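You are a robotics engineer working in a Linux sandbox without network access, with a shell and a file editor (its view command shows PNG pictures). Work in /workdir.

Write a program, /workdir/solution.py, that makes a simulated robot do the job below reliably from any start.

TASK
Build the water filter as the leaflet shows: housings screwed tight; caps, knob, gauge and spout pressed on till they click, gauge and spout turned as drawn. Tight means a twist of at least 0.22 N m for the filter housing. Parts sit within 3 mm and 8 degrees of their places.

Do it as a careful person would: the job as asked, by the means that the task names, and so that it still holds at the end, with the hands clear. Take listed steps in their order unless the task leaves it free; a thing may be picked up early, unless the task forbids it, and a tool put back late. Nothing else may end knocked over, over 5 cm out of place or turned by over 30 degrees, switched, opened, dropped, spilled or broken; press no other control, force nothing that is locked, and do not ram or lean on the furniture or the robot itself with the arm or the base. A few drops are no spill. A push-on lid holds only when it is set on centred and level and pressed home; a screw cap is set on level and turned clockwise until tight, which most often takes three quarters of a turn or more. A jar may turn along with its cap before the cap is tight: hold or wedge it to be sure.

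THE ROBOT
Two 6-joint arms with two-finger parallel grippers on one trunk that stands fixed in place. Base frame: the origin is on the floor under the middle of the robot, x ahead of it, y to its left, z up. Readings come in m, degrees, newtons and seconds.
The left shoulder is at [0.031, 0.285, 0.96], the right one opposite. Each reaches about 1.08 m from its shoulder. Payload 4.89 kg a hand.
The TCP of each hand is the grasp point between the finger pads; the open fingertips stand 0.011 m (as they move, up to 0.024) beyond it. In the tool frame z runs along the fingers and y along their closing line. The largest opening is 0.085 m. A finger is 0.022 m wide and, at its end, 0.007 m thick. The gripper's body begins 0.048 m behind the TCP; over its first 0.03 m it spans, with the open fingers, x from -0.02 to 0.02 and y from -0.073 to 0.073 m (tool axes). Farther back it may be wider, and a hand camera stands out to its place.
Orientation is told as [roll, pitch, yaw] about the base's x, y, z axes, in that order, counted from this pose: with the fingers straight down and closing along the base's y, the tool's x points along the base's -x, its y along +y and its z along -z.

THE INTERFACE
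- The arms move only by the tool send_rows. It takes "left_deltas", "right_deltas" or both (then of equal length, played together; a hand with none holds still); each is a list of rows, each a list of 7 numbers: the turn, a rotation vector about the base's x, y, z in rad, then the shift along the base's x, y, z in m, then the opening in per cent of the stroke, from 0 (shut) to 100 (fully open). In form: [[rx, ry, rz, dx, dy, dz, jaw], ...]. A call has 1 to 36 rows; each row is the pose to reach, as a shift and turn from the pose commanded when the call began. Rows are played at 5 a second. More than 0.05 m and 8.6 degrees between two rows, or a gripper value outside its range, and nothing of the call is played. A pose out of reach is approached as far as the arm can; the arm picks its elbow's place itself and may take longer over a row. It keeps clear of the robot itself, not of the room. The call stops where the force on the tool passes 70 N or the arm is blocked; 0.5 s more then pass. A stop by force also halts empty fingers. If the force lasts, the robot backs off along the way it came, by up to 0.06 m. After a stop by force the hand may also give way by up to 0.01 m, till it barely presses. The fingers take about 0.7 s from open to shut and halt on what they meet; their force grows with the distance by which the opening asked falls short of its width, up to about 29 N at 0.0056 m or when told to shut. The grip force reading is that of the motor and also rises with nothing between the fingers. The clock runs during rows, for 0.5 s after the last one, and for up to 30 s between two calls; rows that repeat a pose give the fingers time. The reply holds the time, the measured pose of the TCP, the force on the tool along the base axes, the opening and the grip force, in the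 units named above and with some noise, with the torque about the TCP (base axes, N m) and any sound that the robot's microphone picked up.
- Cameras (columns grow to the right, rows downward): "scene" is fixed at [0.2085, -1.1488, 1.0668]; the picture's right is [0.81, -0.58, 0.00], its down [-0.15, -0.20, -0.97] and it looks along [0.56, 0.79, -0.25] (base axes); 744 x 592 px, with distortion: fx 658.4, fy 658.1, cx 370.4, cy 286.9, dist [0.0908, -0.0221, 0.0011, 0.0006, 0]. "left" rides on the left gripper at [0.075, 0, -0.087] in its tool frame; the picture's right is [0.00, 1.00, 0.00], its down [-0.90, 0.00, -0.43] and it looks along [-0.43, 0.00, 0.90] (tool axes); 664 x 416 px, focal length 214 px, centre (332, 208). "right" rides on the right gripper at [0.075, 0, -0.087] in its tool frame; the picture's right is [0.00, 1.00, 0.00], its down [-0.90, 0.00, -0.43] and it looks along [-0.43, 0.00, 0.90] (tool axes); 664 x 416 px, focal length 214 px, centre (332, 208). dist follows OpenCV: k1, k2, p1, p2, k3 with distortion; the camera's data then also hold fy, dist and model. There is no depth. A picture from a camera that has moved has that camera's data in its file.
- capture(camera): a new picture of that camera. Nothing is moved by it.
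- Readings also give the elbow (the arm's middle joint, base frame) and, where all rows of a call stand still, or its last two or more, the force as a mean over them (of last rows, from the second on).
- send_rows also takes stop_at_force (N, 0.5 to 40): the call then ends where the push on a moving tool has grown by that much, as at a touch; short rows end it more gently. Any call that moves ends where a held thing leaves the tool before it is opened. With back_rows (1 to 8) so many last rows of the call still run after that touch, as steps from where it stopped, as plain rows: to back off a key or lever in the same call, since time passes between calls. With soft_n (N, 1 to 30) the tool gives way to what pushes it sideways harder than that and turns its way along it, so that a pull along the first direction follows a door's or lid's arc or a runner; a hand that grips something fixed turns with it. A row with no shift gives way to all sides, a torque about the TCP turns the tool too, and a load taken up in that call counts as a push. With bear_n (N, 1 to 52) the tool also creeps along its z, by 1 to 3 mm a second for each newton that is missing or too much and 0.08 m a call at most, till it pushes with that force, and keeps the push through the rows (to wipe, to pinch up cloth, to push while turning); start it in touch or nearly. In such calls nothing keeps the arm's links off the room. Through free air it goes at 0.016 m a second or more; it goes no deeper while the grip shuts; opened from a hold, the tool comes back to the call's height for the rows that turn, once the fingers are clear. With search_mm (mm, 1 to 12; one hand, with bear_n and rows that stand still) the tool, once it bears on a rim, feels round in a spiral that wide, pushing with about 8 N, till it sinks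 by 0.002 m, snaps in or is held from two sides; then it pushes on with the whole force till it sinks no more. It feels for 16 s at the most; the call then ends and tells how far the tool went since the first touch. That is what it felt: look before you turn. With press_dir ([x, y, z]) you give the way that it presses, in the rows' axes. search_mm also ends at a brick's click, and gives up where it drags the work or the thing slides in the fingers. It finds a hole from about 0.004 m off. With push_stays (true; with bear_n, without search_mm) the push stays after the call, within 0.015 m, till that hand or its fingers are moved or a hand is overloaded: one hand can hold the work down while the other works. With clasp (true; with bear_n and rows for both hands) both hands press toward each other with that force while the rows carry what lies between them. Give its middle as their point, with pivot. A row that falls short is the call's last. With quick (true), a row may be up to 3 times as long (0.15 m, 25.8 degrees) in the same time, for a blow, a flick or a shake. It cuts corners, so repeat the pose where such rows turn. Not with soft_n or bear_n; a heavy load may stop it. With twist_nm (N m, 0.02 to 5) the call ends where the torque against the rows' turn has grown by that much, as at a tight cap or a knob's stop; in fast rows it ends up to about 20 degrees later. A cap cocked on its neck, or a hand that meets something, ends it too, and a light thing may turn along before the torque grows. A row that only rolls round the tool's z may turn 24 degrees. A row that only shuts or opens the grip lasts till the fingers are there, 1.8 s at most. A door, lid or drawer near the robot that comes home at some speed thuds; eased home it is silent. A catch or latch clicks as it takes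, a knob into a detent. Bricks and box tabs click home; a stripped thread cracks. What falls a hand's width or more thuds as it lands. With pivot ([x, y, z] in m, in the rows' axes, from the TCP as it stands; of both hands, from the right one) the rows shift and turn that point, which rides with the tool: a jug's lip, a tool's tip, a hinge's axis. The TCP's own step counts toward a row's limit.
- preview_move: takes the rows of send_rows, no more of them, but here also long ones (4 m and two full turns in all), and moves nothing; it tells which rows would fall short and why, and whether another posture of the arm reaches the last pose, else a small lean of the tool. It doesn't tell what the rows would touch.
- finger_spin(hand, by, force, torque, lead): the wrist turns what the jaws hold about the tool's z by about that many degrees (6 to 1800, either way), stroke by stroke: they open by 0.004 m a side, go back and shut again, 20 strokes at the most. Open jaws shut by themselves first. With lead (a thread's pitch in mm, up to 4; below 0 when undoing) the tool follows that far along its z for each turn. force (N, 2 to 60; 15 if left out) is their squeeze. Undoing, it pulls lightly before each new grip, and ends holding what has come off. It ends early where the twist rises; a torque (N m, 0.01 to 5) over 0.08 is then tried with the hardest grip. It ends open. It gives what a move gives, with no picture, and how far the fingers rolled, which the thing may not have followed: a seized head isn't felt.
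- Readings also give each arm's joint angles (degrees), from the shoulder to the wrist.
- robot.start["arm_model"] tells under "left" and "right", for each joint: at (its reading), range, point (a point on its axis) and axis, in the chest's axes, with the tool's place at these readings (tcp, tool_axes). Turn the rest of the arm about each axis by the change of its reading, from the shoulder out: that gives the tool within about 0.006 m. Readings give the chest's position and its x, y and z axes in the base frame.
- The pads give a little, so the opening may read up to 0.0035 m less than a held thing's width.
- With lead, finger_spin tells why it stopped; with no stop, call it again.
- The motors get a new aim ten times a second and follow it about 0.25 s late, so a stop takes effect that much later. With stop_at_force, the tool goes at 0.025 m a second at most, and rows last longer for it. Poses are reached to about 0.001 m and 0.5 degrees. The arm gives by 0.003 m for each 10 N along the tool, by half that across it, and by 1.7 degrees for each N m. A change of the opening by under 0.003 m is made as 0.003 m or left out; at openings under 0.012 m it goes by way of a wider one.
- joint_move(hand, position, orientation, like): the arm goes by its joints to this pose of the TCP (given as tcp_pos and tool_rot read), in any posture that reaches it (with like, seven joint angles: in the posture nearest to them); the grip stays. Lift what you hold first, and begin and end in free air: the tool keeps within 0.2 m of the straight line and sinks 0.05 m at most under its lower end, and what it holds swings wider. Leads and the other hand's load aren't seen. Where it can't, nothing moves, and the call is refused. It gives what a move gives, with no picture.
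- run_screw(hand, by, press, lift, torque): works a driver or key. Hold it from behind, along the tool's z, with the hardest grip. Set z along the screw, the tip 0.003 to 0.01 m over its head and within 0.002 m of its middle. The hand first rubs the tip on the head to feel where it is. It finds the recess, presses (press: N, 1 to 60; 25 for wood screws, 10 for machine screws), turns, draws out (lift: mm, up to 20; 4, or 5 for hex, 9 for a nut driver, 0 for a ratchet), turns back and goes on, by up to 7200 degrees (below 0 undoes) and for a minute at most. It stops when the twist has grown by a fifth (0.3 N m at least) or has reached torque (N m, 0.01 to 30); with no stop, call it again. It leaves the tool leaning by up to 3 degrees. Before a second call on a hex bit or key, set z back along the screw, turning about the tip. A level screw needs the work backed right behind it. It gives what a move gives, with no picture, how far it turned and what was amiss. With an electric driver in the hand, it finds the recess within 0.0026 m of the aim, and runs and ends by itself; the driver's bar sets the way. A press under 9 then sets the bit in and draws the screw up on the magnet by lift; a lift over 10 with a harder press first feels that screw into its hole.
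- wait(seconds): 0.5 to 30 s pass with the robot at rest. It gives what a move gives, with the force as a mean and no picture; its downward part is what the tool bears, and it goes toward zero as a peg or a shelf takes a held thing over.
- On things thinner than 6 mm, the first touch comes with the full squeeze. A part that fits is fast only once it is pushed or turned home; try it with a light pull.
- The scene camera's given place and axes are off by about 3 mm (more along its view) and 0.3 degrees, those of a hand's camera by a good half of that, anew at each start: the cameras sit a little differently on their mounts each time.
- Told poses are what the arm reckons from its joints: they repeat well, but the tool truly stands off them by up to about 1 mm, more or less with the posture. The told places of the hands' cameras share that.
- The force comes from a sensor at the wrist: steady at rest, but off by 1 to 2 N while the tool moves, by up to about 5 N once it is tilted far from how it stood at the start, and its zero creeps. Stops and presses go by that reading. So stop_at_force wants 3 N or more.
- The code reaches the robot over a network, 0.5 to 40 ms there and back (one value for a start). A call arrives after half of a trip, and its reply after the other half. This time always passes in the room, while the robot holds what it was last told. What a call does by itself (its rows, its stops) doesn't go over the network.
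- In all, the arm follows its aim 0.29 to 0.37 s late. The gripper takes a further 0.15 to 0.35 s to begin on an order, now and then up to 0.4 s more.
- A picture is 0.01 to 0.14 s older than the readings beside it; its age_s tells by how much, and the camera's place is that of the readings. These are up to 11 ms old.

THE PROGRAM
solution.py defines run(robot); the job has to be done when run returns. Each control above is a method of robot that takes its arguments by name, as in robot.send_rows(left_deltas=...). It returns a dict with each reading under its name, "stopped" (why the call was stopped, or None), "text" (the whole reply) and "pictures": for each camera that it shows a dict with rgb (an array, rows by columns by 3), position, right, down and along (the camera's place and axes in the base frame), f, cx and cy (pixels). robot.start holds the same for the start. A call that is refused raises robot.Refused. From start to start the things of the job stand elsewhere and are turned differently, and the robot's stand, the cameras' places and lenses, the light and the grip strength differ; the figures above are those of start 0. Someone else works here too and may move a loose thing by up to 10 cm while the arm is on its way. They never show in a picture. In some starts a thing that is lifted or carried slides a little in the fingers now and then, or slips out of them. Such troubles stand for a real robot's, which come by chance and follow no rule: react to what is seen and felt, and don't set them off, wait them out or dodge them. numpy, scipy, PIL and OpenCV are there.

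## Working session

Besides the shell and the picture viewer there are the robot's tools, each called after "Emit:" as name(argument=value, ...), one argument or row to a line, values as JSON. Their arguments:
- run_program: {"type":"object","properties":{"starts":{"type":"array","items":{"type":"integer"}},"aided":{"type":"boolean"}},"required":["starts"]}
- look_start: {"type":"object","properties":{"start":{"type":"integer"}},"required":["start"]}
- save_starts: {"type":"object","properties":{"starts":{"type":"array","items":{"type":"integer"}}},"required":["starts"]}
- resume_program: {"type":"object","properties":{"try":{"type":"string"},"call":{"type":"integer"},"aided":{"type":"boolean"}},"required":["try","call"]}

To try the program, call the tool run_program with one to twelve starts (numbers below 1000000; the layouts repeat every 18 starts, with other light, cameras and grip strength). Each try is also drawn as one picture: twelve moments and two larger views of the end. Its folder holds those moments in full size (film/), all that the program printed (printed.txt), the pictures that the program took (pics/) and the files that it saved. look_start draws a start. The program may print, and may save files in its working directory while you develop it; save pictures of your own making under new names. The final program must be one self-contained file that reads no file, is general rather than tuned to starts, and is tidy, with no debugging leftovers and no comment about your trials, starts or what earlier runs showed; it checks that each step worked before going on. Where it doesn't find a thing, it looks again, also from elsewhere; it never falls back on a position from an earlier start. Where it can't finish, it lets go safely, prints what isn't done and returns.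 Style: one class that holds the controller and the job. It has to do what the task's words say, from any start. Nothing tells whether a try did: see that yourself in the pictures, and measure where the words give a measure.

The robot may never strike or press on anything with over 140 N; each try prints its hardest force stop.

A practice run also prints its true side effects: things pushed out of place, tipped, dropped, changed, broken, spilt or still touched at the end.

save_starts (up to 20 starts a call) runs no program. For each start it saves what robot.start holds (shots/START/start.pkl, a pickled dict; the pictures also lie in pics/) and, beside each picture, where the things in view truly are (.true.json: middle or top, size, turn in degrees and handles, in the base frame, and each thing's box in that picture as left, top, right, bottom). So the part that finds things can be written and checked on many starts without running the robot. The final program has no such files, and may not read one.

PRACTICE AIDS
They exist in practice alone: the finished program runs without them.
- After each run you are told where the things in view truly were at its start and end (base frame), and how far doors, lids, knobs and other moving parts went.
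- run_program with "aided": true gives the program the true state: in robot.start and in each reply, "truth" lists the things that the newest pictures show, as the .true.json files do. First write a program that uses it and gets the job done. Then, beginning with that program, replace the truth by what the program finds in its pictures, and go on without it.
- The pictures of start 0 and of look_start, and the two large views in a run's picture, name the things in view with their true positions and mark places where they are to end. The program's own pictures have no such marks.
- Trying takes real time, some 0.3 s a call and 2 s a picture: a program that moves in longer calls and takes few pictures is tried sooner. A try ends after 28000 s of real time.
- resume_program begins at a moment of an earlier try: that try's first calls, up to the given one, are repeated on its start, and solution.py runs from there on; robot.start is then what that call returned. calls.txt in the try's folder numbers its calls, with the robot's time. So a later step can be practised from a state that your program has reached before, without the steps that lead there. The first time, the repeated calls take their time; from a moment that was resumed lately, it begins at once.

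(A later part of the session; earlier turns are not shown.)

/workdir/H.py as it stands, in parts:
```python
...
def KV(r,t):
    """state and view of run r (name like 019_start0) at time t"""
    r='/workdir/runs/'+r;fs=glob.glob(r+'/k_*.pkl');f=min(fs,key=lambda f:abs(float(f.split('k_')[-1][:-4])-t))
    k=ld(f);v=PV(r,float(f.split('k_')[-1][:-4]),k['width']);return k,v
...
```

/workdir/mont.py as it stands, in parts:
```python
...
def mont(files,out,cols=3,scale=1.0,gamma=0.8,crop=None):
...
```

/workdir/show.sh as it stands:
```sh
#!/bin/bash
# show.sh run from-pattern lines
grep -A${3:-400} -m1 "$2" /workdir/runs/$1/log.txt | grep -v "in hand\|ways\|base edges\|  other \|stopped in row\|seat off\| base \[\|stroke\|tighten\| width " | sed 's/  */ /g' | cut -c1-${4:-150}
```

Emit:
run_program(
  starts=[15,16,12,14],
  aided=true,
)

```text
start 15: the program ran to its end; ended at 2615 s after 1093 calls; force stops 0; side effects: none; picture: runs/022_start15/film.png
truly, at the start (base frame, m): water filter base middle [0.735, -0.157, 0.736], turned -89.0 degrees; seal ring middle [0.608, -0.576, 0.728], turned 0.0 degrees; sediment cartridge middle [0.668, 0.203, 0.764], turned 177.0 degrees; centring ring middle [0.604, 0.293, 0.724], turned 177.0 degrees; seal ring middle [0.608, -0.49, 0.728], turned 0.0 degrees; carbon cartridge middle [0.663, 0.117, 0.764], turned 177.0 degrees; centring ring middle [0.6, 0.207, 0.724], turned 177.0 degrees; seal ring middle [0.608, -0.404, 0.728], turned 0.0 degrees; mineral cartridge middle [0.672, 0.289, 0.764], turned 177.0 degrees; centring ring middle [0.595, 0.121, 0.724], turned 177.0 degrees; drip tray middle [0.752, -0.5, 0.73], turned 0.0 degrees; drip grid middle [0.679, -0.551, 0.736], turned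 -89.0 degrees; filter housing middle [0.752, 0.285, 0.771], turned 177.0 degrees; drain cap middle [0.68, -0.495, 0.727], turned 0.0 degrees; filter housing middle [0.748, 0.199, 0.771], turned 177.0 degrees; drain cap middle [0.679, -0.659, 0.718], turned 31.0 degrees
truly, at the end (base frame, m): water filter base middle [0.735, -0.157, 0.736], turned -89.0 degrees; seal ring middle [0.608, -0.576, 0.728], turned 0.0 degrees; sediment cartridge middle [0.668, 0.203, 0.764], turned 177.0 degrees; centring ring middle [0.604, 0.293, 0.724], turned 177.0 degrees; seal ring middle [0.608, -0.49, 0.728], turned 0.0 degrees; carbon cartridge middle [0.663, 0.117, 0.764], turned 177.0 degrees; centring ring middle [0.6, 0.207, 0.724], turned 177.0 degrees; seal ring middle [0.608, -0.404, 0.728], turned 0.0 degrees; mineral cartridge middle [0.672, 0.289, 0.764], turned 177.0 degrees; centring ring middle [0.595, 0.121, 0.724], turned 177.0 degrees; drip tray middle [0.67, -0.701, 0.721], turned -142.0 degrees; drip grid middle [0.679, -0.551, 0.736], turned -89.0 degrees; filter housing middle [0.752, 0.285, 0.771], turned 177.0 degrees; drain cap middle [0.69, -0.018, 0.747], turned -70.0 degrees; filter housing middle [0.748, 0.199, 0.771], turned 177.0 degrees; drain cap middle [0.692, -0.1, 0.747], turned -88.0 degrees
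blue cap: it slipped out of the fingers.
drip tray: it slipped out of the fingers.
drip tray: it does not go home.
drip tray: it has slid too far in the fingers.
drip tray: it does not go home.
drip tray: it does not go home.
drip tray: it does not go home.
drip tray: it does not go home.
drip tray: it does not go home.
drip tray: it does not go home.
drip tray: it does not go home.
drip tray: it does not go home.
drip tray: it does not go home.
drip tray: it does not go home.
drip tray: it does not go home.
GAVE UP drip tray the drip tray could not be fitted
spout: it is no longer where it was.
spout: there is no clear way for the arm.
spout: there is no clear way for the arm.
spout: there is no clear way for the arm.
spout: there is no clear way for the arm.
spout: there is no clear way for the arm.
spout: there is no clear way for the arm.
spout: there is no clear way for the arm.
spout: there is no clear way for the arm.
spout: there is no clear way for the arm.
spout: there is no clear way for the arm.
spout: there is no clear way for the arm.
spout: there is no clear way for the arm.
spout: there is no clear way for the arm.
GAVE UP spout the spout could not be fitted
Not done: seal 1, seal 2, seal 3, sediment cartridge, carbon cartridge, mineral cartridge, centring ring 1, centring ring 2, centring ring 3, housing 1, housing 2, housing 3, knob, drip tray, drip grid, spout.

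start 16: the program ran to its end; ended at 1804 s after 694 calls; force stops 0; side effects: none; picture: runs/022_start16/film.png
truly, at the start (base frame, m): water filter base middle [0.812, -0.109, 0.736], turned -87.0 degrees; seal ring middle [0.708, -0.526, 0.728], turned 0.0 degrees; sediment cartridge middle [0.758, 0.242, 0.764], turned 176.0 degrees; centring ring middle [0.697, 0.333, 0.724], turned 176.0 degrees; seal ring middle [0.708, -0.44, 0.728], turned 0.0 degrees; carbon cartridge middle [0.752, 0.156, 0.764], turned 176.0 degrees; centring ring middle [0.69, 0.247, 0.724], turned 176.0 degrees; seal ring middle [0.708, -0.354, 0.728], turned 0.0 degrees; mineral cartridge middle [0.764, 0.328, 0.764], turned 176.0 degrees; centring ring middle [0.684, 0.161, 0.724], turned 176.0 degrees; drip tray middle [0.852, -0.45, 0.73], turned 0.0 degrees; drip grid middle [0.75, -0.616, 0.727], turned 44.0 degrees; filter housing middle [0.844, 0.322, 0.771], turned 176.0 degrees; drain cap middle [0.78, -0.445, 0.727], turned 0.0 degrees; filter housing middle [0.838, 0.236, 0.771], turned 176.0 degrees; drain cap middle [0.859, -0.619, 0.719], turned 12.0 degrees
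truly, at the end (base frame, m): water filter base middle [0.812, -0.109, 0.736], turned -87.0 degrees; seal ring middle [0.708, -0.526, 0.728], turned 0.0 degrees; sediment cartridge middle [0.758, 0.242, 0.764], turned 176.0 degrees; centring ring middle [0.697, 0.333, 0.724], turned 176.0 degrees; seal ring middle [0.708, -0.44, 0.728], turned 0.0 degrees; carbon cartridge middle [0.752, 0.156, 0.764], turned 176.0 degrees; centring ring middle [0.69, 0.247, 0.724], turned 176.0 degrees; seal ring middle [0.708, -0.354, 0.728], turned 0.0 degrees; mineral cartridge middle [0.764, 0.328, 0.764], turned 176.0 degrees; centring ring middle [0.684, 0.161, 0.724], turned 176.0 degrees; drip tray middle [0.839, -0.387, 0.73], turned -113.0 degrees; drip grid middle [0.75, -0.616, 0.727], turned 44.0 degrees; filter housing middle [0.844, 0.322, 0.771], turned 176.0 degrees; drain cap middle [0.763, 0.029, 0.747], turned -60.0 degrees; filter housing middle [0.838, 0.236, 0.771], turned 176.0 degrees; drain cap middle [0.767, -0.053, 0.747], turned 81.0 degrees
blue cap: it is no longer where it was.
blue cap: it slipped out of the fingers.
drip tray: it slipped out of the fingers.
drip tray: there is no way to grip it.
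drip tray: there is no way to grip it.
drip tray: there is no way to grip it.
drip tray: there is no way to grip it.
drip tray: there is no way to grip it.
drip tray: there is no way to grip it.
drip tray: there is no way to grip it.
drip tray: there is no way to grip it.
drip tray: there is no way to grip it.
drip tray: there is no way to grip it.
drip tray: there is no way to grip it.
drip tray: there is no way to grip it.
drip tray: there is no way to grip it.
GAVE UP drip tray the drip tray could not be fitted
GAVE UP spout the spout could not be fitted
Not done: seal 1, seal 2, seal 3, sediment cartridge, carbon cartridge, mineral cartridge, centring ring 1, centring ring 2, centring ring 3, housing 1, housing 2, housing 3, knob, drip tray, drip grid, spout.

start 12: the program ran to its end; ended at 1302 s after 600 calls; force stops 0; side effects: none; picture: runs/022_start12/film.png
truly, at the start (base frame, m): water filter base middle [0.69, -0.001, 0.736], turned -94.0 degrees; seal ring middle [0.608, -0.426, 0.728], turned 0.0 degrees; sediment cartridge middle [0.669, 0.332, 0.764], turned 179.0 degrees; centring ring middle [0.603, 0.419, 0.724], turned 179.0 degrees; seal ring middle [0.608, -0.34, 0.728], turned 0.0 degrees; carbon cartridge middle [0.668, 0.246, 0.764], turned 179.0 degrees; centring ring middle [0.601, 0.333, 0.724], turned 179.0 degrees; seal ring middle [0.608, -0.254, 0.728], turned 0.0 degrees; mineral cartridge middle [0.671, 0.418, 0.764], turned 179.0 degrees; centring ring middle [0.6, 0.248, 0.724], turned 179.0 degrees; drip tray middle [0.752, -0.35, 0.73], turned 0.0 degrees; drip grid middle [0.713, -0.571, 0.727], turned -123.0 degrees; filter housing middle [0.751, 0.416, 0.771], turned 179.0 degrees;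 drain cap middle [0.68, -0.345, 0.727], turned 0.0 degrees; filter housing middle [0.749, 0.33, 0.771], turned 179.0 degrees; drain cap middle [0.68, -0.507, 0.719], turned 44.0 degrees
truly, at the end (base frame, m): water filter base middle [0.69, -0.001, 0.736], turned -94.0 degrees; seal ring middle [0.608, -0.426, 0.728], turned 0.0 degrees; sediment cartridge middle [0.669, 0.332, 0.764], turned 179.0 degrees; centring ring middle [0.603, 0.419, 0.724], turned 179.0 degrees; seal ring middle [0.608, -0.34, 0.728], turned 0.0 degrees; carbon cartridge middle [0.668, 0.246, 0.764], turned 179.0 degrees; centring ring middle [0.601, 0.333, 0.724], turned 179.0 degrees; seal ring middle [0.608, -0.254, 0.728], turned 0.0 degrees; mineral cartridge middle [0.671, 0.418, 0.764], turned 179.0 degrees; centring ring middle [0.6, 0.248, 0.724], turned 179.0 degrees; drip tray middle [0.651, -0.134, 0.749], turned -4.0 degrees; drip grid middle [0.713, -0.571, 0.727], turned -123.0 degrees; filter housing middle [0.751, 0.416, 0.771], turned 179.0 degrees; drain cap middle [0.659, 0.142, 0.747], turned -65.0 degrees; filter housing middle [0.749, 0.33, 0.771], turned 179.0 degrees; drain cap middle [0.652, 0.06, 0.747], turned -120.0 degrees
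black cap: it slipped out of the fingers.
black cap: it is no longer where it was.
blue cap: it slipped out of the fingers.
blue cap: there is no way to grip it.
blue cap: there is no way to grip it.
blue cap: there is no way to grip it.
blue cap: there is no way to grip it.
blue cap: there is no way to grip it.
drip tray: it slipped out of the fingers.
GAVE UP spout the spout could not be fitted
Not done: seal 1, seal 2, seal 3, sediment cartridge, carbon cartridge, mineral cartridge, centring ring 1, centring ring 2, centring ring 3, housing 1, housing 2, housing 3, knob, drip grid, spout.

start 14: the program ran to its end; ended at 784 s after 426 calls; force stops 0; side effects: none; picture: runs/022_start14/film.png
truly, at the start (base frame, m): water filter base middle [0.755, -0.086, 0.736], turned -90.0 degrees; seal ring middle [0.636, -0.503, 0.728], turned -3.0 degrees; sediment cartridge middle [0.707, 0.254, 0.764], turned 174.0 degrees; centring ring middle [0.648, 0.347, 0.724], turned 174.0 degrees; seal ring middle [0.641, -0.417, 0.728], turned -3.0 degrees; carbon cartridge middle [0.698, 0.169, 0.764], turned 174.0 degrees; centring ring middle [0.639, 0.261, 0.724], turned 174.0 degrees; seal ring middle [0.645, -0.331, 0.728], turned -3.0 degrees; mineral cartridge middle [0.715, 0.34, 0.764], turned 174.0 degrees; centring ring middle [0.631, 0.176, 0.724], turned 174.0 degrees; drip tray middle [0.784, -0.434, 0.73], turned -3.0 degrees; drip grid middle [0.726, -0.623, 0.727], turned -2.0 degrees; filter housing middle [0.795, 0.332, 0.771], turned 174.0 degrees; drain cap middle [0.712, -0.426, 0.727], turned -3.0 degrees; filter housing middle [0.786, 0.247, 0.771], turned 174.0 degrees; drain cap middle [0.652, -0.595, 0.719],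 turned 100.0 degrees
truly, at the end (base frame, m): water filter base middle [0.755, -0.086, 0.736], turned -90.0 degrees; seal ring middle [0.636, -0.503, 0.728], turned -3.0 degrees; sediment cartridge middle [0.707, 0.254, 0.764], turned 174.0 degrees; centring ring middle [0.648, 0.347, 0.724], turned 174.0 degrees; seal ring middle [0.641, -0.417, 0.728], turned -3.0 degrees; carbon cartridge middle [0.698, 0.169, 0.764], turned 174.0 degrees; centring ring middle [0.639, 0.261, 0.724], turned 174.0 degrees; seal ring middle [0.645, -0.331, 0.728], turned -3.0 degrees; centring ring middle [0.631, 0.176, 0.724], turned 174.0 degrees; drip tray middle [0.727, -0.221, 0.749], turned -90.0 degrees; drip grid middle [0.726, -0.623, 0.727], turned -2.0 degrees; filter housing middle [0.795, 0.332, 0.771], turned 174.0 degrees; drain cap middle [0.713, 0.054, 0.747], turned -53.0 degrees; filter housing middle [0.786, 0.247, 0.771], turned 174.0 degrees; drain cap middle [0.713, -0.028, 0.747], turned 114.0 degrees; filter housing middle [0.778, 0.161, 0.771], turned 174.0 degrees
black cap: it slipped out of the fingers.
blue cap: it slipped out of the fingers.
GAVE UP spout the spout could not be fitted
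Not done: seal 1, seal 2, seal 3, sediment cartridge, carbon cartridge, mineral cartridge, centring ring 1, centring ring 2, centring ring 3, housing 1, housing 2, housing 3, knob, drip grid, spout.
```

```bash
cd /workdir; ./show.sh 022_start14 "== gauge" 400 170 | grep -v "== drip tray" | head -120
```

```text
 305.9 30 == gauge
 308.3 30 sight1 0.65 [ 718.3 -314.7 731. ] tilt 0.0 yaw -9.0 
 308.3 30 plan right cost 0.8 lean 0 yaw 30 -> -60 [ 0. 0. 37.5] gaps 11 14
 313.6 30 sight2 0.74 [ 718.3 -314.7 731. ] tilt 0.0 yaw 6.0 
 326.6 30 held 0.48 [713.1 15.3 772.9] tilt 0.1 yaw -91.3 
 327.9 31 held 0.46 [713.1 13.8 771.7] tilt 0.2 yaw -88.8 
 332.7 31 lowered: short 1.4 [-0.6 0.1 1.8]
 335.0 31 pressed 18 short 1.0 [-4.5 -2.3 17. ] loose
 337.2 31 * snap None
 337.2 31 pressed 26 short 0.2 [-6.8 -3.4 24.6] placed
 342.2 31 confirm1 0.53 [713. 13.6 750. ] tilt 0.3 yaw -78.8 
 342.2 31 askew 11.0
 348.6 31 confirm3 0.66 [712.7 13.9 750.4] tilt 0.3 yaw -79.0 
 348.6 31 askew 11.0
 348.6 31 plan right cost 0.9 lean 0 yaw -59 -> -70 [ 0. 0. 37.5] gaps 13 16
 360.1 31 turned [0.3 0.4 0.1] [-0.03 0.01 -0.02]
 363.2 31 == gauge
 363.2 31 confirm1 0.64 [713.2 13. 750.1] tilt 0.2 yaw -82.0 
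 363.2 31 askew 8.0
 369.4 32 confirm3 0.69 [712.8 13.7 750.6] tilt 0.1 yaw -82.0 
 369.4 32 askew 8.0
 369.4 32 plan right cost 0.9 lean 0 yaw 68 -> 60 [ 0. 0. 37.5] gaps 17 14
 378.3 32 turned [-0.2 0. 0.1] [0.02 0. 0. ]
 381.2 32 == gauge
 381.2 32 confirm1 0.59 [712.7 14. 749.5] tilt 0.4 yaw -89.9 
 381.2 32 askew 0.0
 387.2 32 sight1 0.73 [ 783.9 -433.7 730. ] tilt 0.0 yaw -3.0 err [-0.1 0.3 0. ] yaw -3 tilt 0
 387.2 33 plan right cost 5.8 lean 20 yaw 87 -> 0 [-0. -5.3 31.7] gaps 9 5
 394.1 33 sight2 0.78 [ 783.8 -433.6 730. ] tilt 0.0 yaw -3.0 err [-0.2 0.4 0. ] yaw -3 tilt 0
 410.2 34 held 0.53 [ 725.6 -220.4 767.1] tilt 0.1 yaw -89.9 err [ 0.6 0.6 -0.9] yaw -90 tilt 0
 413.5 34 lowered: short -0.6 [-0.3 -1. -0.5]
 416.4 34 confirm1 0.58 [ 726.7 -220.2 748.8] tilt 0.2 yaw -90.4 err [-0.3 0.8 -0.2] yaw -90 tilt 0
 416.4 34 == spout
 419.6 34 sight1 0.56 [ 789.5 -319. 787. ] tilt 3.0 yaw 177.0 
 419.6 34 plan right cost 0.9 lean 0 yaw 87 -> 0 [ 0. 0. 104.6] gaps 1000 1000
 424.1 34 sight2 0.58 [ 789.8 -319.1 787. ] tilt 3.5 yaw 176.9 
 439.4 34 held 0.62 [ 800.6 -220.3 833. ] tilt 0.3 yaw 89.3 
 444.6 34 lowered: short 1.5 [-0.6 0.4 1.1]
 446.8 34 * snap None
 446.8 34 pressed 18 short 0.0 [-5. -0.2 17.6] placed
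 452.6 35 confirm1 0.42 [ 800.3 -220.5 805.3] tilt 0.0 yaw 102.8 
 452.6 35 askew 12.7
 459.9 35 confirm3 0.56 [ 801.4 -220.6 805. ] tilt 0.3 yaw 102.4 
 459.9 35 askew 12.3
 459.9 35 plan right cost 0.1 lean 0 yaw 12 -> 0 [ 0. 0. 104.6] gaps 1000 1000
 471.4 35 * pop None
 471.4 35 turned [-0.1 -0.5 -0.5] [ 0.02 -0.07 0.01]
 472.9 35 * snap None
 475.1 35 == spout
 475.1 35 confirm1 0.38 [ 801.3 -220.1 805.2] tilt 0.3 yaw 98.8 
 475.1 35 askew 8.8
 481.9 36 confirm3 0.52 [ 801.2 -220.1 805.3] tilt 0.2 yaw 98.6 
 481.9 36 askew 8.6
 481.9 36 plan right cost 0.1 lean 0 yaw 9 -> 0 [ 0. 0. 104.6] gaps 1000 1000
 493.3 36 turned [ 1.7 -0.9 2.3] [0.12 0.07 0.2 ]
 497.0 36 == spout
 497.0 36 confirm1 0.36 [ 801.2 -219.8 805.3] tilt 0.2 yaw 98.9 
 497.0 36 askew 8.8
 503.8 37 confirm3 0.52 [ 801.3 -220.1 805.1] tilt 0.2 yaw 98.6 
 503.8 37 askew 8.6
 503.8 37 plan right cost 0.1 lean 0 yaw 9 -> 0 [ 0. 0. 104.6] gaps 1000 1000
 515.3 37 turned [ 1.3 -1. -0.1] [0.15 0.04 0.16]
 519.0 37 == spout
 519.0 37 confirm1 0.41 [ 801.3 -220.6 805.3] tilt 0.5 yaw 98.9 
 519.0 37 askew 8.8
 525.1 37 confirm3 0.51 [ 801.3 -219.8 804.8] tilt 0.3 yaw 98.7 
 525.1 37 askew 8.7
 525.1 37 plan right cost 0.6 lean 0 yaw 9 -> 0 [ 0. 0. 104.6] gaps 1000 1000
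 538.2 37 turned [ 3. -1.2 -0.1] [0.1 0.05 0.2 ]
 541.9 37 == spout
 541.9 38 confirm1 0.39 [ 801.1 -219.9 805.3] tilt 0.3 yaw 99.0 
 541.9 38 askew 8.9
 550.3 38 confirm3 0.55 [ 801.2 -220.2 805.6] tilt 0.4 yaw 98.8 
 550.3 38 askew 8.7
 550.3 38 plan right cost 0.7 lean 0 yaw 9 -> 0 [ 0. 0. 104.6] gaps 1000 1000
 561.3 38 turned [ 2.3 -2.3 0.3] [ 0.25 -0.11 0.19]
 565.0 38 == spout
 565.0 38 confirm1 0.41 [ 801. -220.6 805.2] tilt 0.5 yaw 98.8 
 565.0 38 askew 8.8
 572.0 39 confirm3 0.50 [ 801.1 -219.8 804.8] tilt 0.2 yaw 98.9 
 572.0 39 askew 8.9
 572.0 39 plan right cost 1.1 lean 0 yaw 9 -> 0 [ 0. 0. 104.6] gaps 1000 1000
 586.6 39 turned [ 1.7 -0.8 -0.1] [0.29 0.16 0.2 ]
 590.3 39 == spout
 590.3 39 confirm1 0.38 [ 801.3 -220.1 805.3] tilt 0.2 yaw 98.8 
 590.3 39 askew 8.8
 600.5 40 confirm3 0.55 [ 801.2 -220.4 805.4] tilt 0.4 yaw 98.9 
 600.5 40 askew 8.9
 600.5 40 plan right cost 1.3 lean 0 yaw 9 -> 0 [ 0. 0. 104.6] gaps 1000 1000
 613.1 40 turned [ 2. -0.9 -0.1] [0.32 0.16 0.23]
 616.8 40 == spout
 616.8 40 confirm1 0.38 [ 801.2 -220. 805.2] tilt 0.2 yaw 98.9 
 616.8 40 askew 8.9
 623.4 40 confirm3 0.53 [ 801.1 -220.2 805.3] tilt 0.2 yaw 98.5 
 623.4 41 askew 8.5
 623.4 41 plan right cost 0.1 lean 0 yaw 9 -> 0 [ 0. 0. 104.6] gaps 1000 1000
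 634.8 41 turned [ 2. -1. -0.4] [0.1 0.1 0.16]
 638.5 41 == spout
 638.5 41 confirm1 0.42 [ 801. -220.6 805.3] tilt 0.4 yaw 98.4 
 638.5 41 askew 8.3
 645.2 41 confirm3 0.54 [ 801.5 -220.2 805.1] tilt 0.3 yaw 98.6 
 645.2 41 askew 8.5
 645.2 41 plan right cost 0.1 lean 0 yaw 9 -> 0 [ 0. 0. 104.6] gaps 1000 1000
 656.7 41 turned [ 2.1 -1.2 0. ] [0.23 0.1 0.16]
 660.2 41 == spout
 660.2 42 confirm1 0.43 [ 801.2 -220.6 805.3] tilt 0.5 yaw 98.7 
 660.2 42 askew 8.6
 666.8 42 confirm3 0.54 [ 801.2 -220.1 805.2] tilt 0.2 yaw 98.7 
 666.8 42 askew 8.6
 666.8 42 plan right cost 0.1 lean 0 yaw 9 -> 0 [ 0. 0. 104.6] gaps 1000 1000
 678.2 42 turned [ 1.4 -1.1 1. ] [0.16 0.01 0.17]
 681.9 42 == spout
 681.9 42 confirm1 0.41 [ 801.3 -220.3 805.3] tilt 0.5 yaw 98.9 
 681.9 42 askew 8.8
 687.7 43 confirm3 0.50 [ 801.2 -219.7 805. ] tilt 0.1 yaw 98.8 
 687.7 43 askew 8.7
 687.7 43 plan right cost 0.6 lean 0 yaw 9 -> 0 [ 0. 0. 104.6] gaps 1000 1000
 701.0 43 turned [ 1.5 -0.9 -0.4] [0.27 0.1 0.18]
 704.7 43 == spout
 704.7 43 confirm1 0.42 [ 801. -220.4 805.3] tilt 0.5 yaw 98.7 
```

```bash
cd /workdir && ./show.sh 022_start15 "== drip tray" 90 190 | head -75; echo ......; ./show.sh 022_start15 "== spout" 45 230
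```

```text
 409.2 44 == drip tray
 414.6 44 sight1 0.72 [ 752.6 -500.6 730. ] tilt 0.0 yaw -0.2 err [ 0.6 -0.6 0. ] yaw 0 tilt 0
 414.6 45 plan right cost 5.5 lean 20 yaw 90 -> 1 [-0. -5.3 31.7] gaps 9 5
 421.1 45 sight2 0.77 [ 752.6 -500.6 730. ] tilt 0.0 yaw 0.0 err [ 0.6 -0.6 0. ] yaw 0 tilt 0
 432.7 45 INJECTED DROP drip tray [ 0.745 -0.473 0.908] thud
 432.7 45 SETBACK it slipped out of the fingers
 432.7 45 == drip tray
 456.8 48 search drip tray [(0.66, 0, [747.0, -471.0, 730.0])]
 481.3 50 identified [(0.57, 0), (0.56, 0), (0.56, 0), (0.56, 0), (0.56, 0), (0.55, 0), (0.53, 1), (0.53, 1)]
 481.3 50 sight3 0.63 [ 747.2 -470.7 730. ] tilt 0.0 yaw 78.4 err [ 0.2 -0.7 0. ] yaw -12 tilt 0
 481.3 51 plan right cost 8.4 lean 30 yaw 78 -> 1 [-9.8 0. 34. ] gaps 8 7
 486.1 51 sight4 0.67 [ 747.3 -470.6 730. ] tilt 0.0 yaw 78.5 err [ 0.3 -0.6 0. ] yaw -12 tilt 0
 501.5 51 held 0.49 [ 710.4 -293.5 772.9] tilt 0.4 yaw 1.1 err [ 0.4 -0.5 -0.1] yaw -89 tilt 1
 502.6 52 held 0.48 [ 710.3 -293.3 772.9] tilt 0.3 yaw 0.9 err [ 0.3 -0.3 -0.1] yaw -89 tilt 1
 503.8 52 held 0.46 [ 710.3 -293.1 771.9] tilt 0.7 yaw 0.8 err [ 0.3 -0.1 -0.1] yaw -89 tilt 2
 506.1 52 lowered: short 15.4 [-1.1 -1. 0.7]
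 523.3 52 searched: short 15.0 [ 0.7 -1.7 8. ]
 530.6 52 slid: 0.17 against 0.05
 530.6 52 held 0.17 [ 710.4 -292.9 760.8] tilt 0.8 yaw 1.2 err [ 1.4 0.1 -16.2] yaw -89 tilt 3
 533.0 52 lowered: short 15.4 [-1. -1.1 1.4]
 550.3 52 searched: short 14.8 [ 0.2 -2.4 8.9]
 553.4 52 slid: 0.23 against 0.05
 553.4 52 held 0.23 [ 708.3 -293.1 754. ] tilt 0.3 yaw 1.3 err [ -0.7 -0.1 -22. ] yaw -89 tilt 3
 555.9 52 lowered: short 14.9 [-0.9 -0.9 1.7]
 573.1 52 searched: short 14.5 [-0.7 -3.6 6.3]
 576.2 52 SETBACK it does not go home
 576.2 52 == drip tray
 586.7 54 slid: 0.20 against 0.05
 586.7 54 held 0.20 [ 747.4 -471.4 739. ] tilt 0.3 yaw 78.6 err [ 0.4 -1.4 -16. ] yaw -12 tilt 3
 628.2 56 identified [(0.67, 0), (0.67, 0), (0.67, 0), (0.67, 0), (0.67, 0), (0.67, 0), (0.64, 1), (0.63, 1)]
 628.2 56 sight3 0.80 [ 748. -470.4 730. ] tilt 0.0 yaw -11.9 err [ 1. -0.4 0. ] yaw -12 tilt 0
 628.2 57 plan right cost 8.5 lean 30 yaw 78 -> 1 [-0. -9.8 34. ] gaps 8 7
 632.8 57 sight4 0.80 [ 747.9 -470.3 730. ] tilt 0.0 yaw -11.9 err [ 0.9 -0.3 0. ] yaw -12 tilt 0
 648.2 58 held 0.48 [ 709.2 -293.3 773.3] tilt 0.4 yaw -89.2 err [-0.8 0.7 0.3] yaw -89 tilt 1
 649.3 58 held 0.49 [ 709.3 -293.6 771.8] tilt 0.9 yaw -88.9 err [-0.7 0.4 -0.2] yaw -88 tilt 3
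......
2266.2 126 == spout
2269.5 127 sight1 0.10 [ 751.1 -379.4 787. ] tilt 3.6 yaw -173.7 
2283.0 157 identified [(0.13, 153), (0.12, 27), (0.11, 170), (0.11, 8), (0.11, 172), (0.11, 89), (0.11, 3), (0.11, 63)]
2283.0 157 sight3 0.17 [ 754.5 -402.1 799.5] tilt 152.5 yaw 178.0 
2330.5 188 search spout []
2403.1 339 search spout [(0.22, 90, [661.0, -491.0, 731.0])]
2403.1 339 found spout 0.00 [ 661.2 -491. 731. ] tilt 90.0 yaw -113.5 
2451.4 369 identified [(0.17, 90), (0.16, 90), (0.16, 90), (0.16, 90), (0.16, 70), (0.15, 90), (0.15, 63), (0.15, 90)]
2451.4 369 sight3 0.22 [ 655.1 -479.9 730.9] tilt 89.6 yaw 56.9 
2524.1 547 search spout [(0.34, 89, [736.0, -234.0, 750.0])]
2524.1 547 found spout 0.00 [ 736.4 -234.4 750. ] tilt 88.8 yaw 62.1 
2572.8 577 identified [(0.27, 90), (0.25, 94), (0.23, 80), (0.2, 90), (0.2, 87), (0.19, 90), (0.19, 75), (0.19, 90)]
2572.8 577 sight3 0.38 [ 730.3 -233.5 750. ] tilt 88.5 yaw 61.3 
2572.8 591 rearrange 0 [ 0.752 -0.382 0.72 ] -30 7
2572.8 591 plan left cost 7.9 lean 50 yaw 61 -> -30 [-15.8 0. 73.3] gaps 9 43
2606.0 591 sight4 0.36 [ 731.2 -234.1 750. ] tilt 87.3 yaw 61.0 
2606.0 591 SETBACK it is no longer where it was
2606.0 591 == spout
2608.3 591 SETB way [[-0.39 -0.88 -0.27 0.73]
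 [-0.68 0.48 -0.55 -0.22]
 [ 0.62 -0.03 -0.79 0.9 ]
 [-0. 0. -0. 1. ]] [[-0.42 0.91 0.07 0.69]
 [ 0.89 0.42 -0.16 -0.02]
 [-0.17 0. -0.98 0.87]
 [ 0. 0. 0. 1. ]] [[-26.22 -26.47 -27.14 -27.92 -28.53 -28.71 -28.17 -26.71 -24.21]
 [ 0.79 0.81 0.82 0.81 0.79 0.76 0.72 0.68 0.64]
 [ 0.13 0.16 0.17 0.18 0.18 0.18 0.17 0.15 0.14]]
2608.3 591 SETBACK there is no clear way for the arm
2608.3 591 == spout
2608.3 591 SETB way [[-0.39 -0.88 -0.27 0.73]
 [-0.68 0.48 -0.55 -0.22]
 [ 0.62 -0.03 -0.79 0.9 ]
 [-0. 0. -0. 1. ]] [[-0.42 0.91 0.07 0.69]
 [ 0.89 0.42 -0.16 -0.02]
 [-0.17 0. -0.98 0.87]
 [ 0. 0. 0. 1. ]] [[-26.22 -26.47 -27.14 -27.92 -28.53 -28.71 -28.17 -26.71 -24.21]
 [ 0.79 0.81 0.82 0.81 0.79 0.76 0.72 0.68 0.64]
 [ 0.13 0.16 0.17 0.18 0.18 0.18 0.17 0.15 0.14]]
2608.3 591 SETBACK there is no clear way for the arm
2608.3 591 == spout
2608.3 591 SETB way [[-0.39 -0.88 -0.27 0.73]
 [-0.68 0.48 -0.55 -0.22]
 [ 0.62 -0.03 -0.79 0.9 ]
 [-0. 0. -0. 1. ]] [[-0.42 0.91 0.07 0.69]
 [ 0.89 0.42 -0.16 -0.02]
 [-0.17 0. -0.98 0.87]
```

```bash
cd /workdir && ./show.sh 022_start16 "== drip tray" 40 190 | head -30; echo ......; ./show.sh 022_start12 "== blue cap" 130 170 | head -80
```

```text
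 565.4 59 == drip tray
 571.3 60 sight1 0.76 [ 851.7 -450.2 730. ] tilt 0.0 yaw 0.5 err [-0.3 -0.2 0. ] yaw 0 tilt 0
 571.3 60 plan right cost 5.4 lean 20 yaw 90 -> 3 [-0. -5.3 31.7] gaps 10 5
 578.2 61 sight2 0.83 [ 851.5 -449.7 730. ] tilt 0.0 yaw 0.3 err [-0.5 0.3 0. ] yaw 0 tilt 0
 591.0 61 INJECTED DROP drip tray [ 0.827 -0.375 0.907] thud
 591.0 61 SETBACK it slipped out of the fingers
 591.0 61 == drip tray
 614.8 63 search drip tray [(0.65, 180, [839.0, -387.0, 730.0])]
 639.1 65 identified [(0.63, 180), (0.63, 180), (0.63, 180), (0.63, 180), (0.62, 180), (0.62, 180), (0.6, 178), (0.59, 179)]
 639.1 65 sight3 0.70 [ 839. -387.2 730. ] tilt 180.0 yaw -22.6 err [-0. -0.2 0. ] yaw -113 tilt 180
 639.1 127 SETBACK there is no way to grip it
 639.1 127 == drip tray
 701.8 129 identified [(0.61, 180), (0.61, 180), (0.61, 180), (0.61, 180), (0.61, 180), (0.61, 180), (0.59, 178), (0.58, 179)]
 701.8 129 sight3 0.70 [ 839.1 -387.2 730. ] tilt 180.0 yaw 67.6 err [ 0.1 -0.2 0. ] yaw -113 tilt 180
 701.8 188 SETBACK there is no way to grip it
 701.8 188 == drip tray
 764.5 190 identified [(0.61, 180), (0.61, 180), (0.61, 180), (0.61, 180), (0.61, 180), (0.61, 180), (0.59, 178), (0.56, 179)]
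 764.5 190 sight3 0.70 [ 839. -387.3 730. ] tilt 180.0 yaw -22.7 err [ 0. -0.3 0. ] yaw -113 tilt 180
 764.5 247 SETBACK there is no way to grip it
 764.5 247 == drip tray
 827.3 249 identified [(0.6, 180), (0.6, 180), (0.6, 180), (0.6, 180), (0.6, 180), (0.6, 180), (0.59, 179), (0.56, 179)]
 827.3 249 sight3 0.70 [ 839.2 -387.1 730. ] tilt 180.0 yaw 157.2 err [ 0.2 -0.1 0. ] yaw -113 tilt 180
 827.3 310 SETBACK there is no way to grip it
 827.3 310 == drip tray
......
 369.2 65 == blue cap
 373.4 65 sight1 0.68 [ 679.2 -396.1 727.6] tilt 0.0 yaw -0.0 
 373.4 65 plan right cost 0.8 lean 0 yaw -0 -> -5 [ 0. 0. 27.9] gaps 32 9
 374.9 65 sight2 0.74 [ 679.2 -396. 727.6] tilt 0.0 yaw -0.0 
 384.9 65 INJECTED DROP blue cap [ 0.653 -0.107 0.787] None
 384.9 65 SETBACK it slipped out of the fingers
 384.9 65 == blue cap
 408.4 66 search blue cap [(0.45, 15, [657.0, -190.0, 721.0])]
 426.9 68 identified [(0.33, 90), (0.3, 93), (0.29, 93), (0.28, 90), (0.28, 90), (0.28, 90), (0.27, 90), (0.26, 90)]
 426.9 68 sight3 0.51 [ 656.6 -189.2 721. ] tilt 90.0 yaw 86.3 
 426.9 80 SETBACK there is no way to grip it
 426.9 80 == blue cap
 469.3 83 identified [(0.31, 90), (0.3, 90), (0.3, 90), (0.27, 95), (0.27, 90), (0.26, 12), (0.26, 90), (0.26, 0)]
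 469.3 83 sight3 0.46 [ 657.1 -189. 721. ] tilt 90.0 yaw -92.9 
 469.3 95 SETBACK there is no way to grip it
 469.3 95 == blue cap
 512.3 97 identified [(0.29, 90), (0.29, 90), (0.29, 90), (0.29, 94), (0.28, 90), (0.27, 90), (0.27, 87), (0.27, 0)]
 512.3 98 sight3 0.48 [ 657.8 -189.9 721. ] tilt 90.0 yaw -98.3 
 512.3 111 SETBACK there is no way to grip it
 512.3 111 == blue cap
 555.7 113 identified [(0.32, 90), (0.29, 95), (0.29, 96), (0.28, 90), (0.28, 90), (0.26, 90), (0.26, 90), (0.25, 90)]
 555.7 113 sight3 0.50 [ 657.6 -189. 721. ] tilt 90.0 yaw 87.1 
 555.7 126 SETBACK there is no way to grip it
 555.7 126 == blue cap
 598.6 128 identified [(0.32, 90), (0.28, 90), (0.27, 90), (0.27, 90), (0.27, 90), (0.26, 97), (0.25, 90), (0.25, 99)]
 598.6 128 sight3 0.48 [ 658. -189.1 721. ] tilt 90.0 yaw 86.7 
 598.6 141 SETBACK there is no way to grip it
 598.6 141 == blue cap
 641.6 143 identified [(0.3, 90), (0.29, 90), (0.29, 95), (0.28, 90), (0.28, 90), (0.27, 90), (0.25, 99), (0.25, 90)]
 641.6 143 sight3 0.49 [ 657. -189.3 721. ] tilt 90.0 yaw -83.6 
 641.6 149 rearrange 90 [ 0.692 -0.423 0.73 ] -60 9
 641.6 149 plan right cost 15.8 lean 60 yaw -84 -> -60 [-21.2 0. 26.5] gaps 2 41
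 661.7 150 sight4 0.50 [ 657.5 -189.2 721. ] tilt 90.0 yaw -91.5 
 674.8 150 slid: 0.52 against 0.29
 674.8 150 held 0.52 [ 695.2 -428.7 747.9] tilt 93.3 yaw -59.9 
 676.0 150 held 0.51 [ 696. -430.4 747.4] tilt 90.2 yaw -59.9 
 682.6 150 == blue cap
 699.7 152 identified [(0.39, 90), (0.38, 90), (0.36, 90), (0.35, 94), (0.35, 90), (0.34, 180), (0.33, 0), (0.33, 30)]
 699.7 152 sight3 0.62 [ 696.1 -431.4 730. ] tilt 90.0 yaw -59.1 
 699.7 153 rearrange 0 [ 0.696 -0.43 0.719] -94 1
 699.7 153 plan right cost 7.9 lean 35 yaw -59 -> -4 [-13.4 0. 27.7] gaps 19 30
 710.8 153 sight4 0.62 [ 695.8 -432. 730. ] tilt 90.0 yaw -60.9 
 724.6 154 held 0.56 [ 695.9 -429.6 743.2] tilt 1.3 yaw -4.7 
 731.0 154 == blue cap
 746.3 156 identified [(0.53, 0), (0.48, 5), (0.48, 180), (0.48, 5), (0.44, 176), (0.43, 176), (0.34, 19), (0.33, 22)]
 746.3 156 sight3 0.75 [ 696.8 -430. 727.6] tilt 0.0 yaw 0.0 
 746.3 156 plan right cost 0.8 lean 0 yaw 0 -> -4 [ 0. 0. 27.9] gaps 29 9
 752.9 156 sight4 0.76 [ 696.8 -430. 727.6] tilt 0.0 yaw 0.0 
 765.3 156 held 0.41 [645.6 -22.8 768.6] tilt 0.0 yaw -4.5 
 768.6 156 lowered: short 0.9 [-0.3 0.8 1.2]
 770.9 156 * snap None
 770.9 156 pressed 18 short -1.2 [-4.4 -1.5 17. ] placed
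 775.8 156 confirm1 0.64 [645.1 -22.3 746.3] tilt 0.1 yaw -94.5 
 775.8 156 == gauge
 778.3 156 sight1 0.62 [ 679.4 -239. 731. ] tilt 0.0 yaw 6.0 
 778.3 157 plan right cost 1.4 lean 0 yaw 34 -> -65 [ 0. 0. 37.5] gaps 10 14
 783.8 157 sight2 0.70 [ 679.4 -239. 731. ] tilt 0.0 yaw -5.0 
 797.1 157 held 0.25 [656.2 100.5 772.3] tilt 0.6 yaw -98.9 
 801.4 157 lowered: short 10.9 [0. 0.7 0.6]
 806.0 157 searched: short 1.1 [0.3 1.2 1.7]
 808.2 157 * snap None
 808.2 157 pressed 18 short -0.2 [-4.6 -2.3 18.9] placed
 813.2 157 confirm1 0.48 [654.9 99.8 750.1] tilt 0.2 yaw -84.4 
 813.2 157 askew 10.0
 818.9 157 confirm3 0.62 [655. 100.1 750.3] tilt 0.1 yaw -84.4 
 818.9 157 askew 10.0
 818.9 158 plan right cost 0.8 lean 0 yaw 66 -> 56 [ 0. 0. 37.5] gaps 18 14
 827.6 158 turned [-0.6 -0.3 0.5] [ 0.05 -0.04 0.03]
 830.4 158 == gauge
```

```bash
cd /workdir && ls runs/022_start15 | grep "d_0[45][0-9][0-9]" | head -30; cat mont.py; sed -n 1,60p H.py
```

```text
d_0402.9_gauge_confirm1.jpg
d_0409.2_gauge_confirm3.jpg
d_0414.6_driptray_sight1.jpg
d_0421.1_driptray_sight2.jpg
d_0481.3_driptray_sight3.jpg
d_0486.1_driptray_sight4.jpg
d_0501.5_driptray_held.jpg
d_0502.6_driptray_held.jpg
d_0503.8_driptray_held.jpg
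d_0530.6_driptray_held.jpg
d_0553.4_driptray_held.jpg
d_0586.7_driptray_held.jpg
import sys,cv2,numpy as np
def mont(files,out,cols=3,scale=1.0,gamma=0.8,crop=None):
    ims=[]
    for f in files:
        im=cv2.imread(f) if isinstance(f,str) else f
        if crop: im=im[crop[1]:crop[3],crop[0]:crop[2]]
        im=cv2.resize(im,None,fx=scale,fy=scale,interpolation=cv2.INTER_CUBIC if scale>1 else cv2.INTER_AREA)
        im=(255*(im/255.)**gamma).astype(np.uint8)
        ims.append(im)
    h=max(i.shape[0] for i in ims);w=max(i.shape[1] for i in ims)
    rows=(len(ims)+cols-1)//cols
    M=np.zeros((rows*h,cols*w,3),np.uint8)
    for k,i in enumerate(ims):
        M[k//cols*h:k//cols*h+i.shape[0],k%cols*w:k%cols*w+i.shape[1]]=i
    cv2.imwrite(out,M)
import pickle
def ld(f):
    return pickle.load(open(f,'rb'))
def bgr(f,flip=False):
    im=ld(f)['rgb']
    if flip: im=im[::-1,::-1]
    return cv2.cvtColor(im.copy(),cv2.COLOR_RGB2BGR)
import glob,pickle,sys,os
os.environ.setdefault('OMP_NUM_THREADS','1')
for f in sorted(glob.glob('/workdir/src/*.py')): exec(compile(open(f).read(),f,'exec'))
from mont import mont,ld
np.set_printoptions(precision=2,suppress=True,linewidth=170)
RUNS=sorted(glob.glob('/workdir/runs/015_*'),key=lambda r:int(r.split('start')[1]))
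M=ld('/workdir/mounts.pkl')
CAM=np.eye(4);CAM[:3,:3]=np.array([[0,1,0],[-.90096,0,-.43389],[-.43389,0,.90096]]).T;CAM[:3,3]=[.075,0,-.087]
def toolof(p):
    C=np.eye(4);C[:3,:3]=np.array([p['right'],p['down'],p['along']]).T;C[:3,3]=p['position'];return C@inv(CAM)
def V(r,n,h=None):
    p=ld(f'{r}/{n}.pkl');v=make_view(p,toolof(p),.085)
    return remounted(v,M[r[9:]][h]) if h else v
def tr(r,name): return [t for t in ld(r+'/truth.pkl') if name in t['name']]
def draw(v,shapes,scale=4,pad=10):
    im=cv2.resize(cv2.cvtColor((255*(v.rgb/255.)**.6).astype(np.uint8),cv2.COLOR_RGB2BGR),None,fx=scale,fy=scale,interpolation=cv2.INTER_CUBIC);A=[]
    for S in shapes:
        q,t,s=outline(v,S);A.append(q)
        for a in q[s]: cv2.circle(im,tuple(np.clip(np.round((a+.5)*scale-.5),-9999,9999).astype(int).tolist()),1,(0,255,0),-1)
    if pad is None: return im
    Q=np.vstack(A);lo=np.clip(Q.min(0)-pad,0,None).astype(int)*scale;hi=(Q.max(0)+pad).astype(int)*scale
    return im[lo[1]:hi[1],lo[0]:hi[0]]
import json
def mounts_of(r):
    L=[np.array(l.split('[')[1].split(']')[0].split(),float)[6:] for l in open(r+'/log.txt') if 'calibrate' in l]
    return {'right':L[0],'left':L[1]}
def PV(r,t,w=.085):
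    """view of run r taken at about time t"""
    ts=[float(l.split()[1]) for l in open(r+'/calls.txt') if 'capture' in l];k=int(np.argmin(abs(np.array(ts)-t)))
    f=sorted((x for x in glob.glob(r+'/pics/*.png') if '/000_' not in x),key=lambda x:int(x.split('/')[-1].split('_')[0]))[k];p=json.load(open(f[:-3]+'json'));p['rgb']=cv2.imread(f)[...,::-1].copy()
    h='left' if 'left' in f.split('/')[-1] else 'right';T=toolof(p);v=remounted(make_view(p,T,w),mounts_of(r)[h]);v.tool=T;v.hand=h;return v
def crop(v,shapes,c,half=32,scale=6,gamma=.6):
    im=cv2.resize(cv2.cvtColor((255*(v.rgb/255.)**gamma).astype(np.uint8),cv2.COLOR_RGB2BGR),None,fx=scale,fy=scale,interpolation=cv2.INTER_CUBIC)
    for S in shapes:
        q,t,s=outline(v,S)
        for a in q[s]: cv2.circle(im,tuple(np.clip(np.round((a+.5)*scale-.5),-9999,9999).astype(int).tolist()),1,(0,255,0),-1)
    x,y=(np.clip(project(v,np.array(c)),half,[664-half,416-half])*scale).astype(int);return im[y-half*scale:y+half*scale,x-half*scale:x+half*scale]
def KV(r,t):
    """state and view of run r (name like 019_start0) at time t"""
    r='/workdir/runs/'+r;fs=glob.glob(r+'/k_*.pkl');f=min(fs,key=lambda f:abs(float(f.split('k_')[-1][:-4])-t))
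    k=ld(f);v=PV(r,float(f.split('k_')[-1][:-4]),k['width']);return k,v
def times(r,part,tag):
    return [float(f.split('/d_')[-1].split('_')[0]) for f in sorted(glob.glob(f'/workdir/runs/{r}/d_*_{part}_{tag}*.jpg'))]
def BLD(r,k):
    B=FilterBuilder(Record(start={}));B.log=lambda *a:print(*a);B.truth=k['truth']
    for p,q in zip(B.parts,k['parts']): vars(p).update(q)
    for n in ('base','back','homes','rails','hand','mounts'): setattr(B,n,k[n])
    B.ground=np.load(f'/workdir/runs/{r}/ground.npy');B.tops=np.where(B.ground==DECK,TABLE,B.ground);return B
```

```bash
cd /workdir && cat > t22.py <<'EOF'
from H import *
r='022_start15'
ims=[]
for t in (421.1,486.1,503.8,530.6,628.2,649.3):
    k,v=KV(r,t); im=(255*(v.rgb[...,::-1]/255.)**.6).astype(np.uint8); cv2.putText(im,str(t),(5,20),0,.7,(0,0,255),2); ims.append(im)
mont(ims,'m.png',cols=2,gamma=1)
EOF
python3 t22.py; sed -n '/ 503.8 /,/ 533.0 /p' runs/022_start15/log.txt | cut -c1-200 | head -30
```

```text
 503.8    52       other 0.48 against 0.46 [-0.3 -0.1 -0.7]
 503.8    52       other 0.48 against 0.46 [-0.3 -0.1 -0.7]
 503.8    52    held 0.46 [ 710.3 -293.1  771.9] tilt 0.7 yaw 0.8 err [ 0.3 -0.1 -0.1] yaw -89 tilt 2
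 503.8    52       in hand [-0.1 -0.1 -0.6] 0.1 deg
 503.8    52       base edges 385 0.60
 503.8    52    base [-0.4 -0.3] 0.60 [ 735.2 -157.5  736. ] tilt 0.0 yaw -88.9 err [ 0.2 -0.5  0. ] yaw -89 tilt 0
 506.1    52    * None stopped in row 3 (right hand): the force on the tool changed by as muc
 506.1    52    lowered: short 15.4 [-1.1 -1.   0.7]
 523.3    52    searched: short 15.0 [ 0.7 -1.7  8. ]
 530.6    52       other 0.17 against 0.05 [2.6 0.1 7.1]
 530.6    52    slid: 0.17 against 0.05
 530.6    52       other 0.15 against 0.17 [ 4.8  0.  -7.6]
 530.6    52    held 0.17 [ 710.4 -292.9  760.8] tilt 0.8 yaw 1.2 err [  1.4   0.1 -16.2] yaw -89 tilt 3
 530.6    52       in hand [2.6 0.1 7.1] 0.8 deg
 530.6    52       base edges 390 0.58
 530.6    52    base [-0.4 -0.4] 0.58 [ 734.8 -157.9  736. ] tilt 0.0 yaw -89.0 err [-0.2 -0.9  0. ] yaw -89 tilt 0
 533.0    52    * None stopped in row 4 (right hand): the force on the tool changed by as muc
```

View /workdir/m.png

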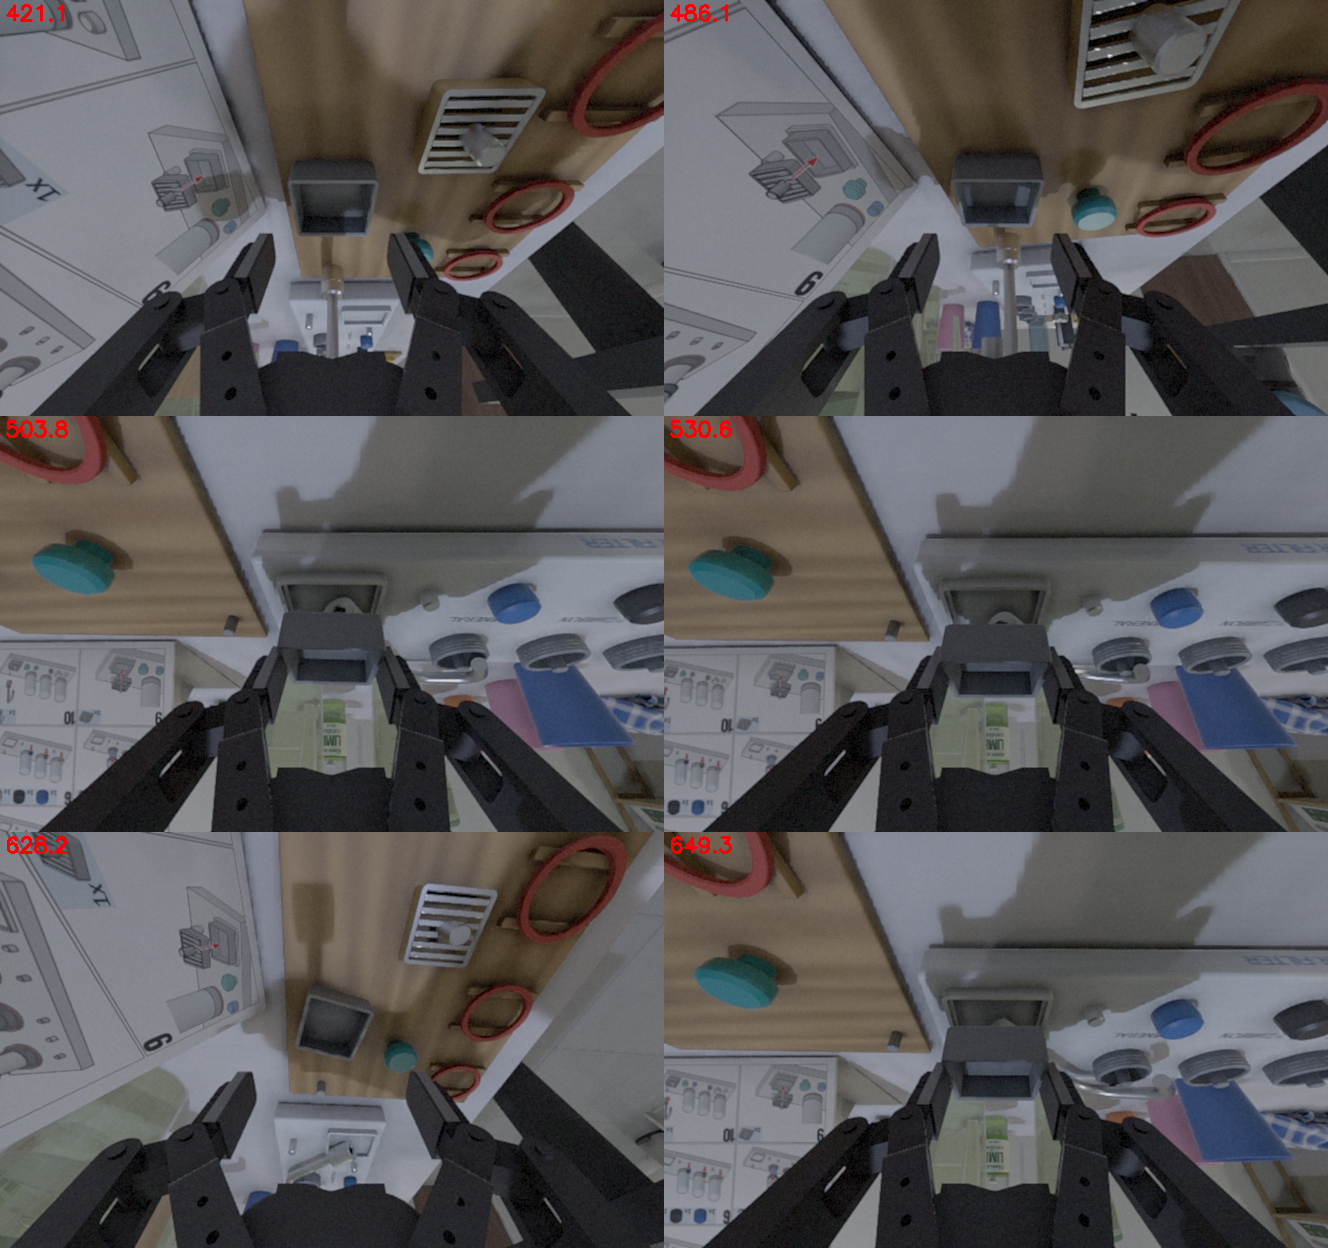

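```bash
cd /workdir && awk '$2>=481 && $2<=504' runs/022_start15/calls.txt | cut -c1-220; sed -n '/ 486.1 /,/ 501.5 /p' runs/022_start15/log.txt | cut -c1-200 | head -12; grep "spout" runs/022_start15/log.txt | head -3; ls runs/022_start15 | grep -v "^d_\|^k_"; ls runs/022_start15/film
```

```text
236 481.3 s send_rows
237 481.3 s capture
238 486.1 s send_rows
239 486.1 s capture
240 487.3 s send_rows
241 489.4 s send_rows
242 491.4 s send_rows
243 492.9 s send_rows
244 495.2 s send_rows
245 499.1 s send_rows
246 501.5 s send_rows
247 501.5 s capture
248 502.6 s send_rows
249 502.6 s capture
250 503.8 s send_rows
251 503.8 s capture
 486.1    51       ways [(np.float64(0.67), np.float64(0.52), np.float64(0.0), 0), (np.float64(0.61), np.float64(0.34), np.float64(-0.87), 180)]
 486.1    51    sight4 0.67 [ 747.3 -470.6  730. ] tilt 0.0 yaw 78.5 err [ 0.3 -0.6  0. ] yaw -12 tilt 0
 491.4    51    width 0.0541 [ 0.3 -0.4  1.4]
 501.5    51       other 0.47 against 0.49 [-1.2 -0.1  0.4]
  53.1    17    search spout [(0.53, 3, [752.0, -385.0, 787.0])]
  53.1    17    found spout 0.00 [ 752.5 -385.4  787. ] tilt 2.8 yaw 179.8 
2266.2   126 == spout
calls.txt
film
film.png
ground.npy
log.txt
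pics
printed.txt
solution.py
00_0s.png
01_72s.png
02_138s.png
03_226s.png
04_353s.png
05_551s.png
06_913s.png
07_1143s.png
08_1418s.png
09_1759s.png
10_2166s.png
11_2615s.png
```

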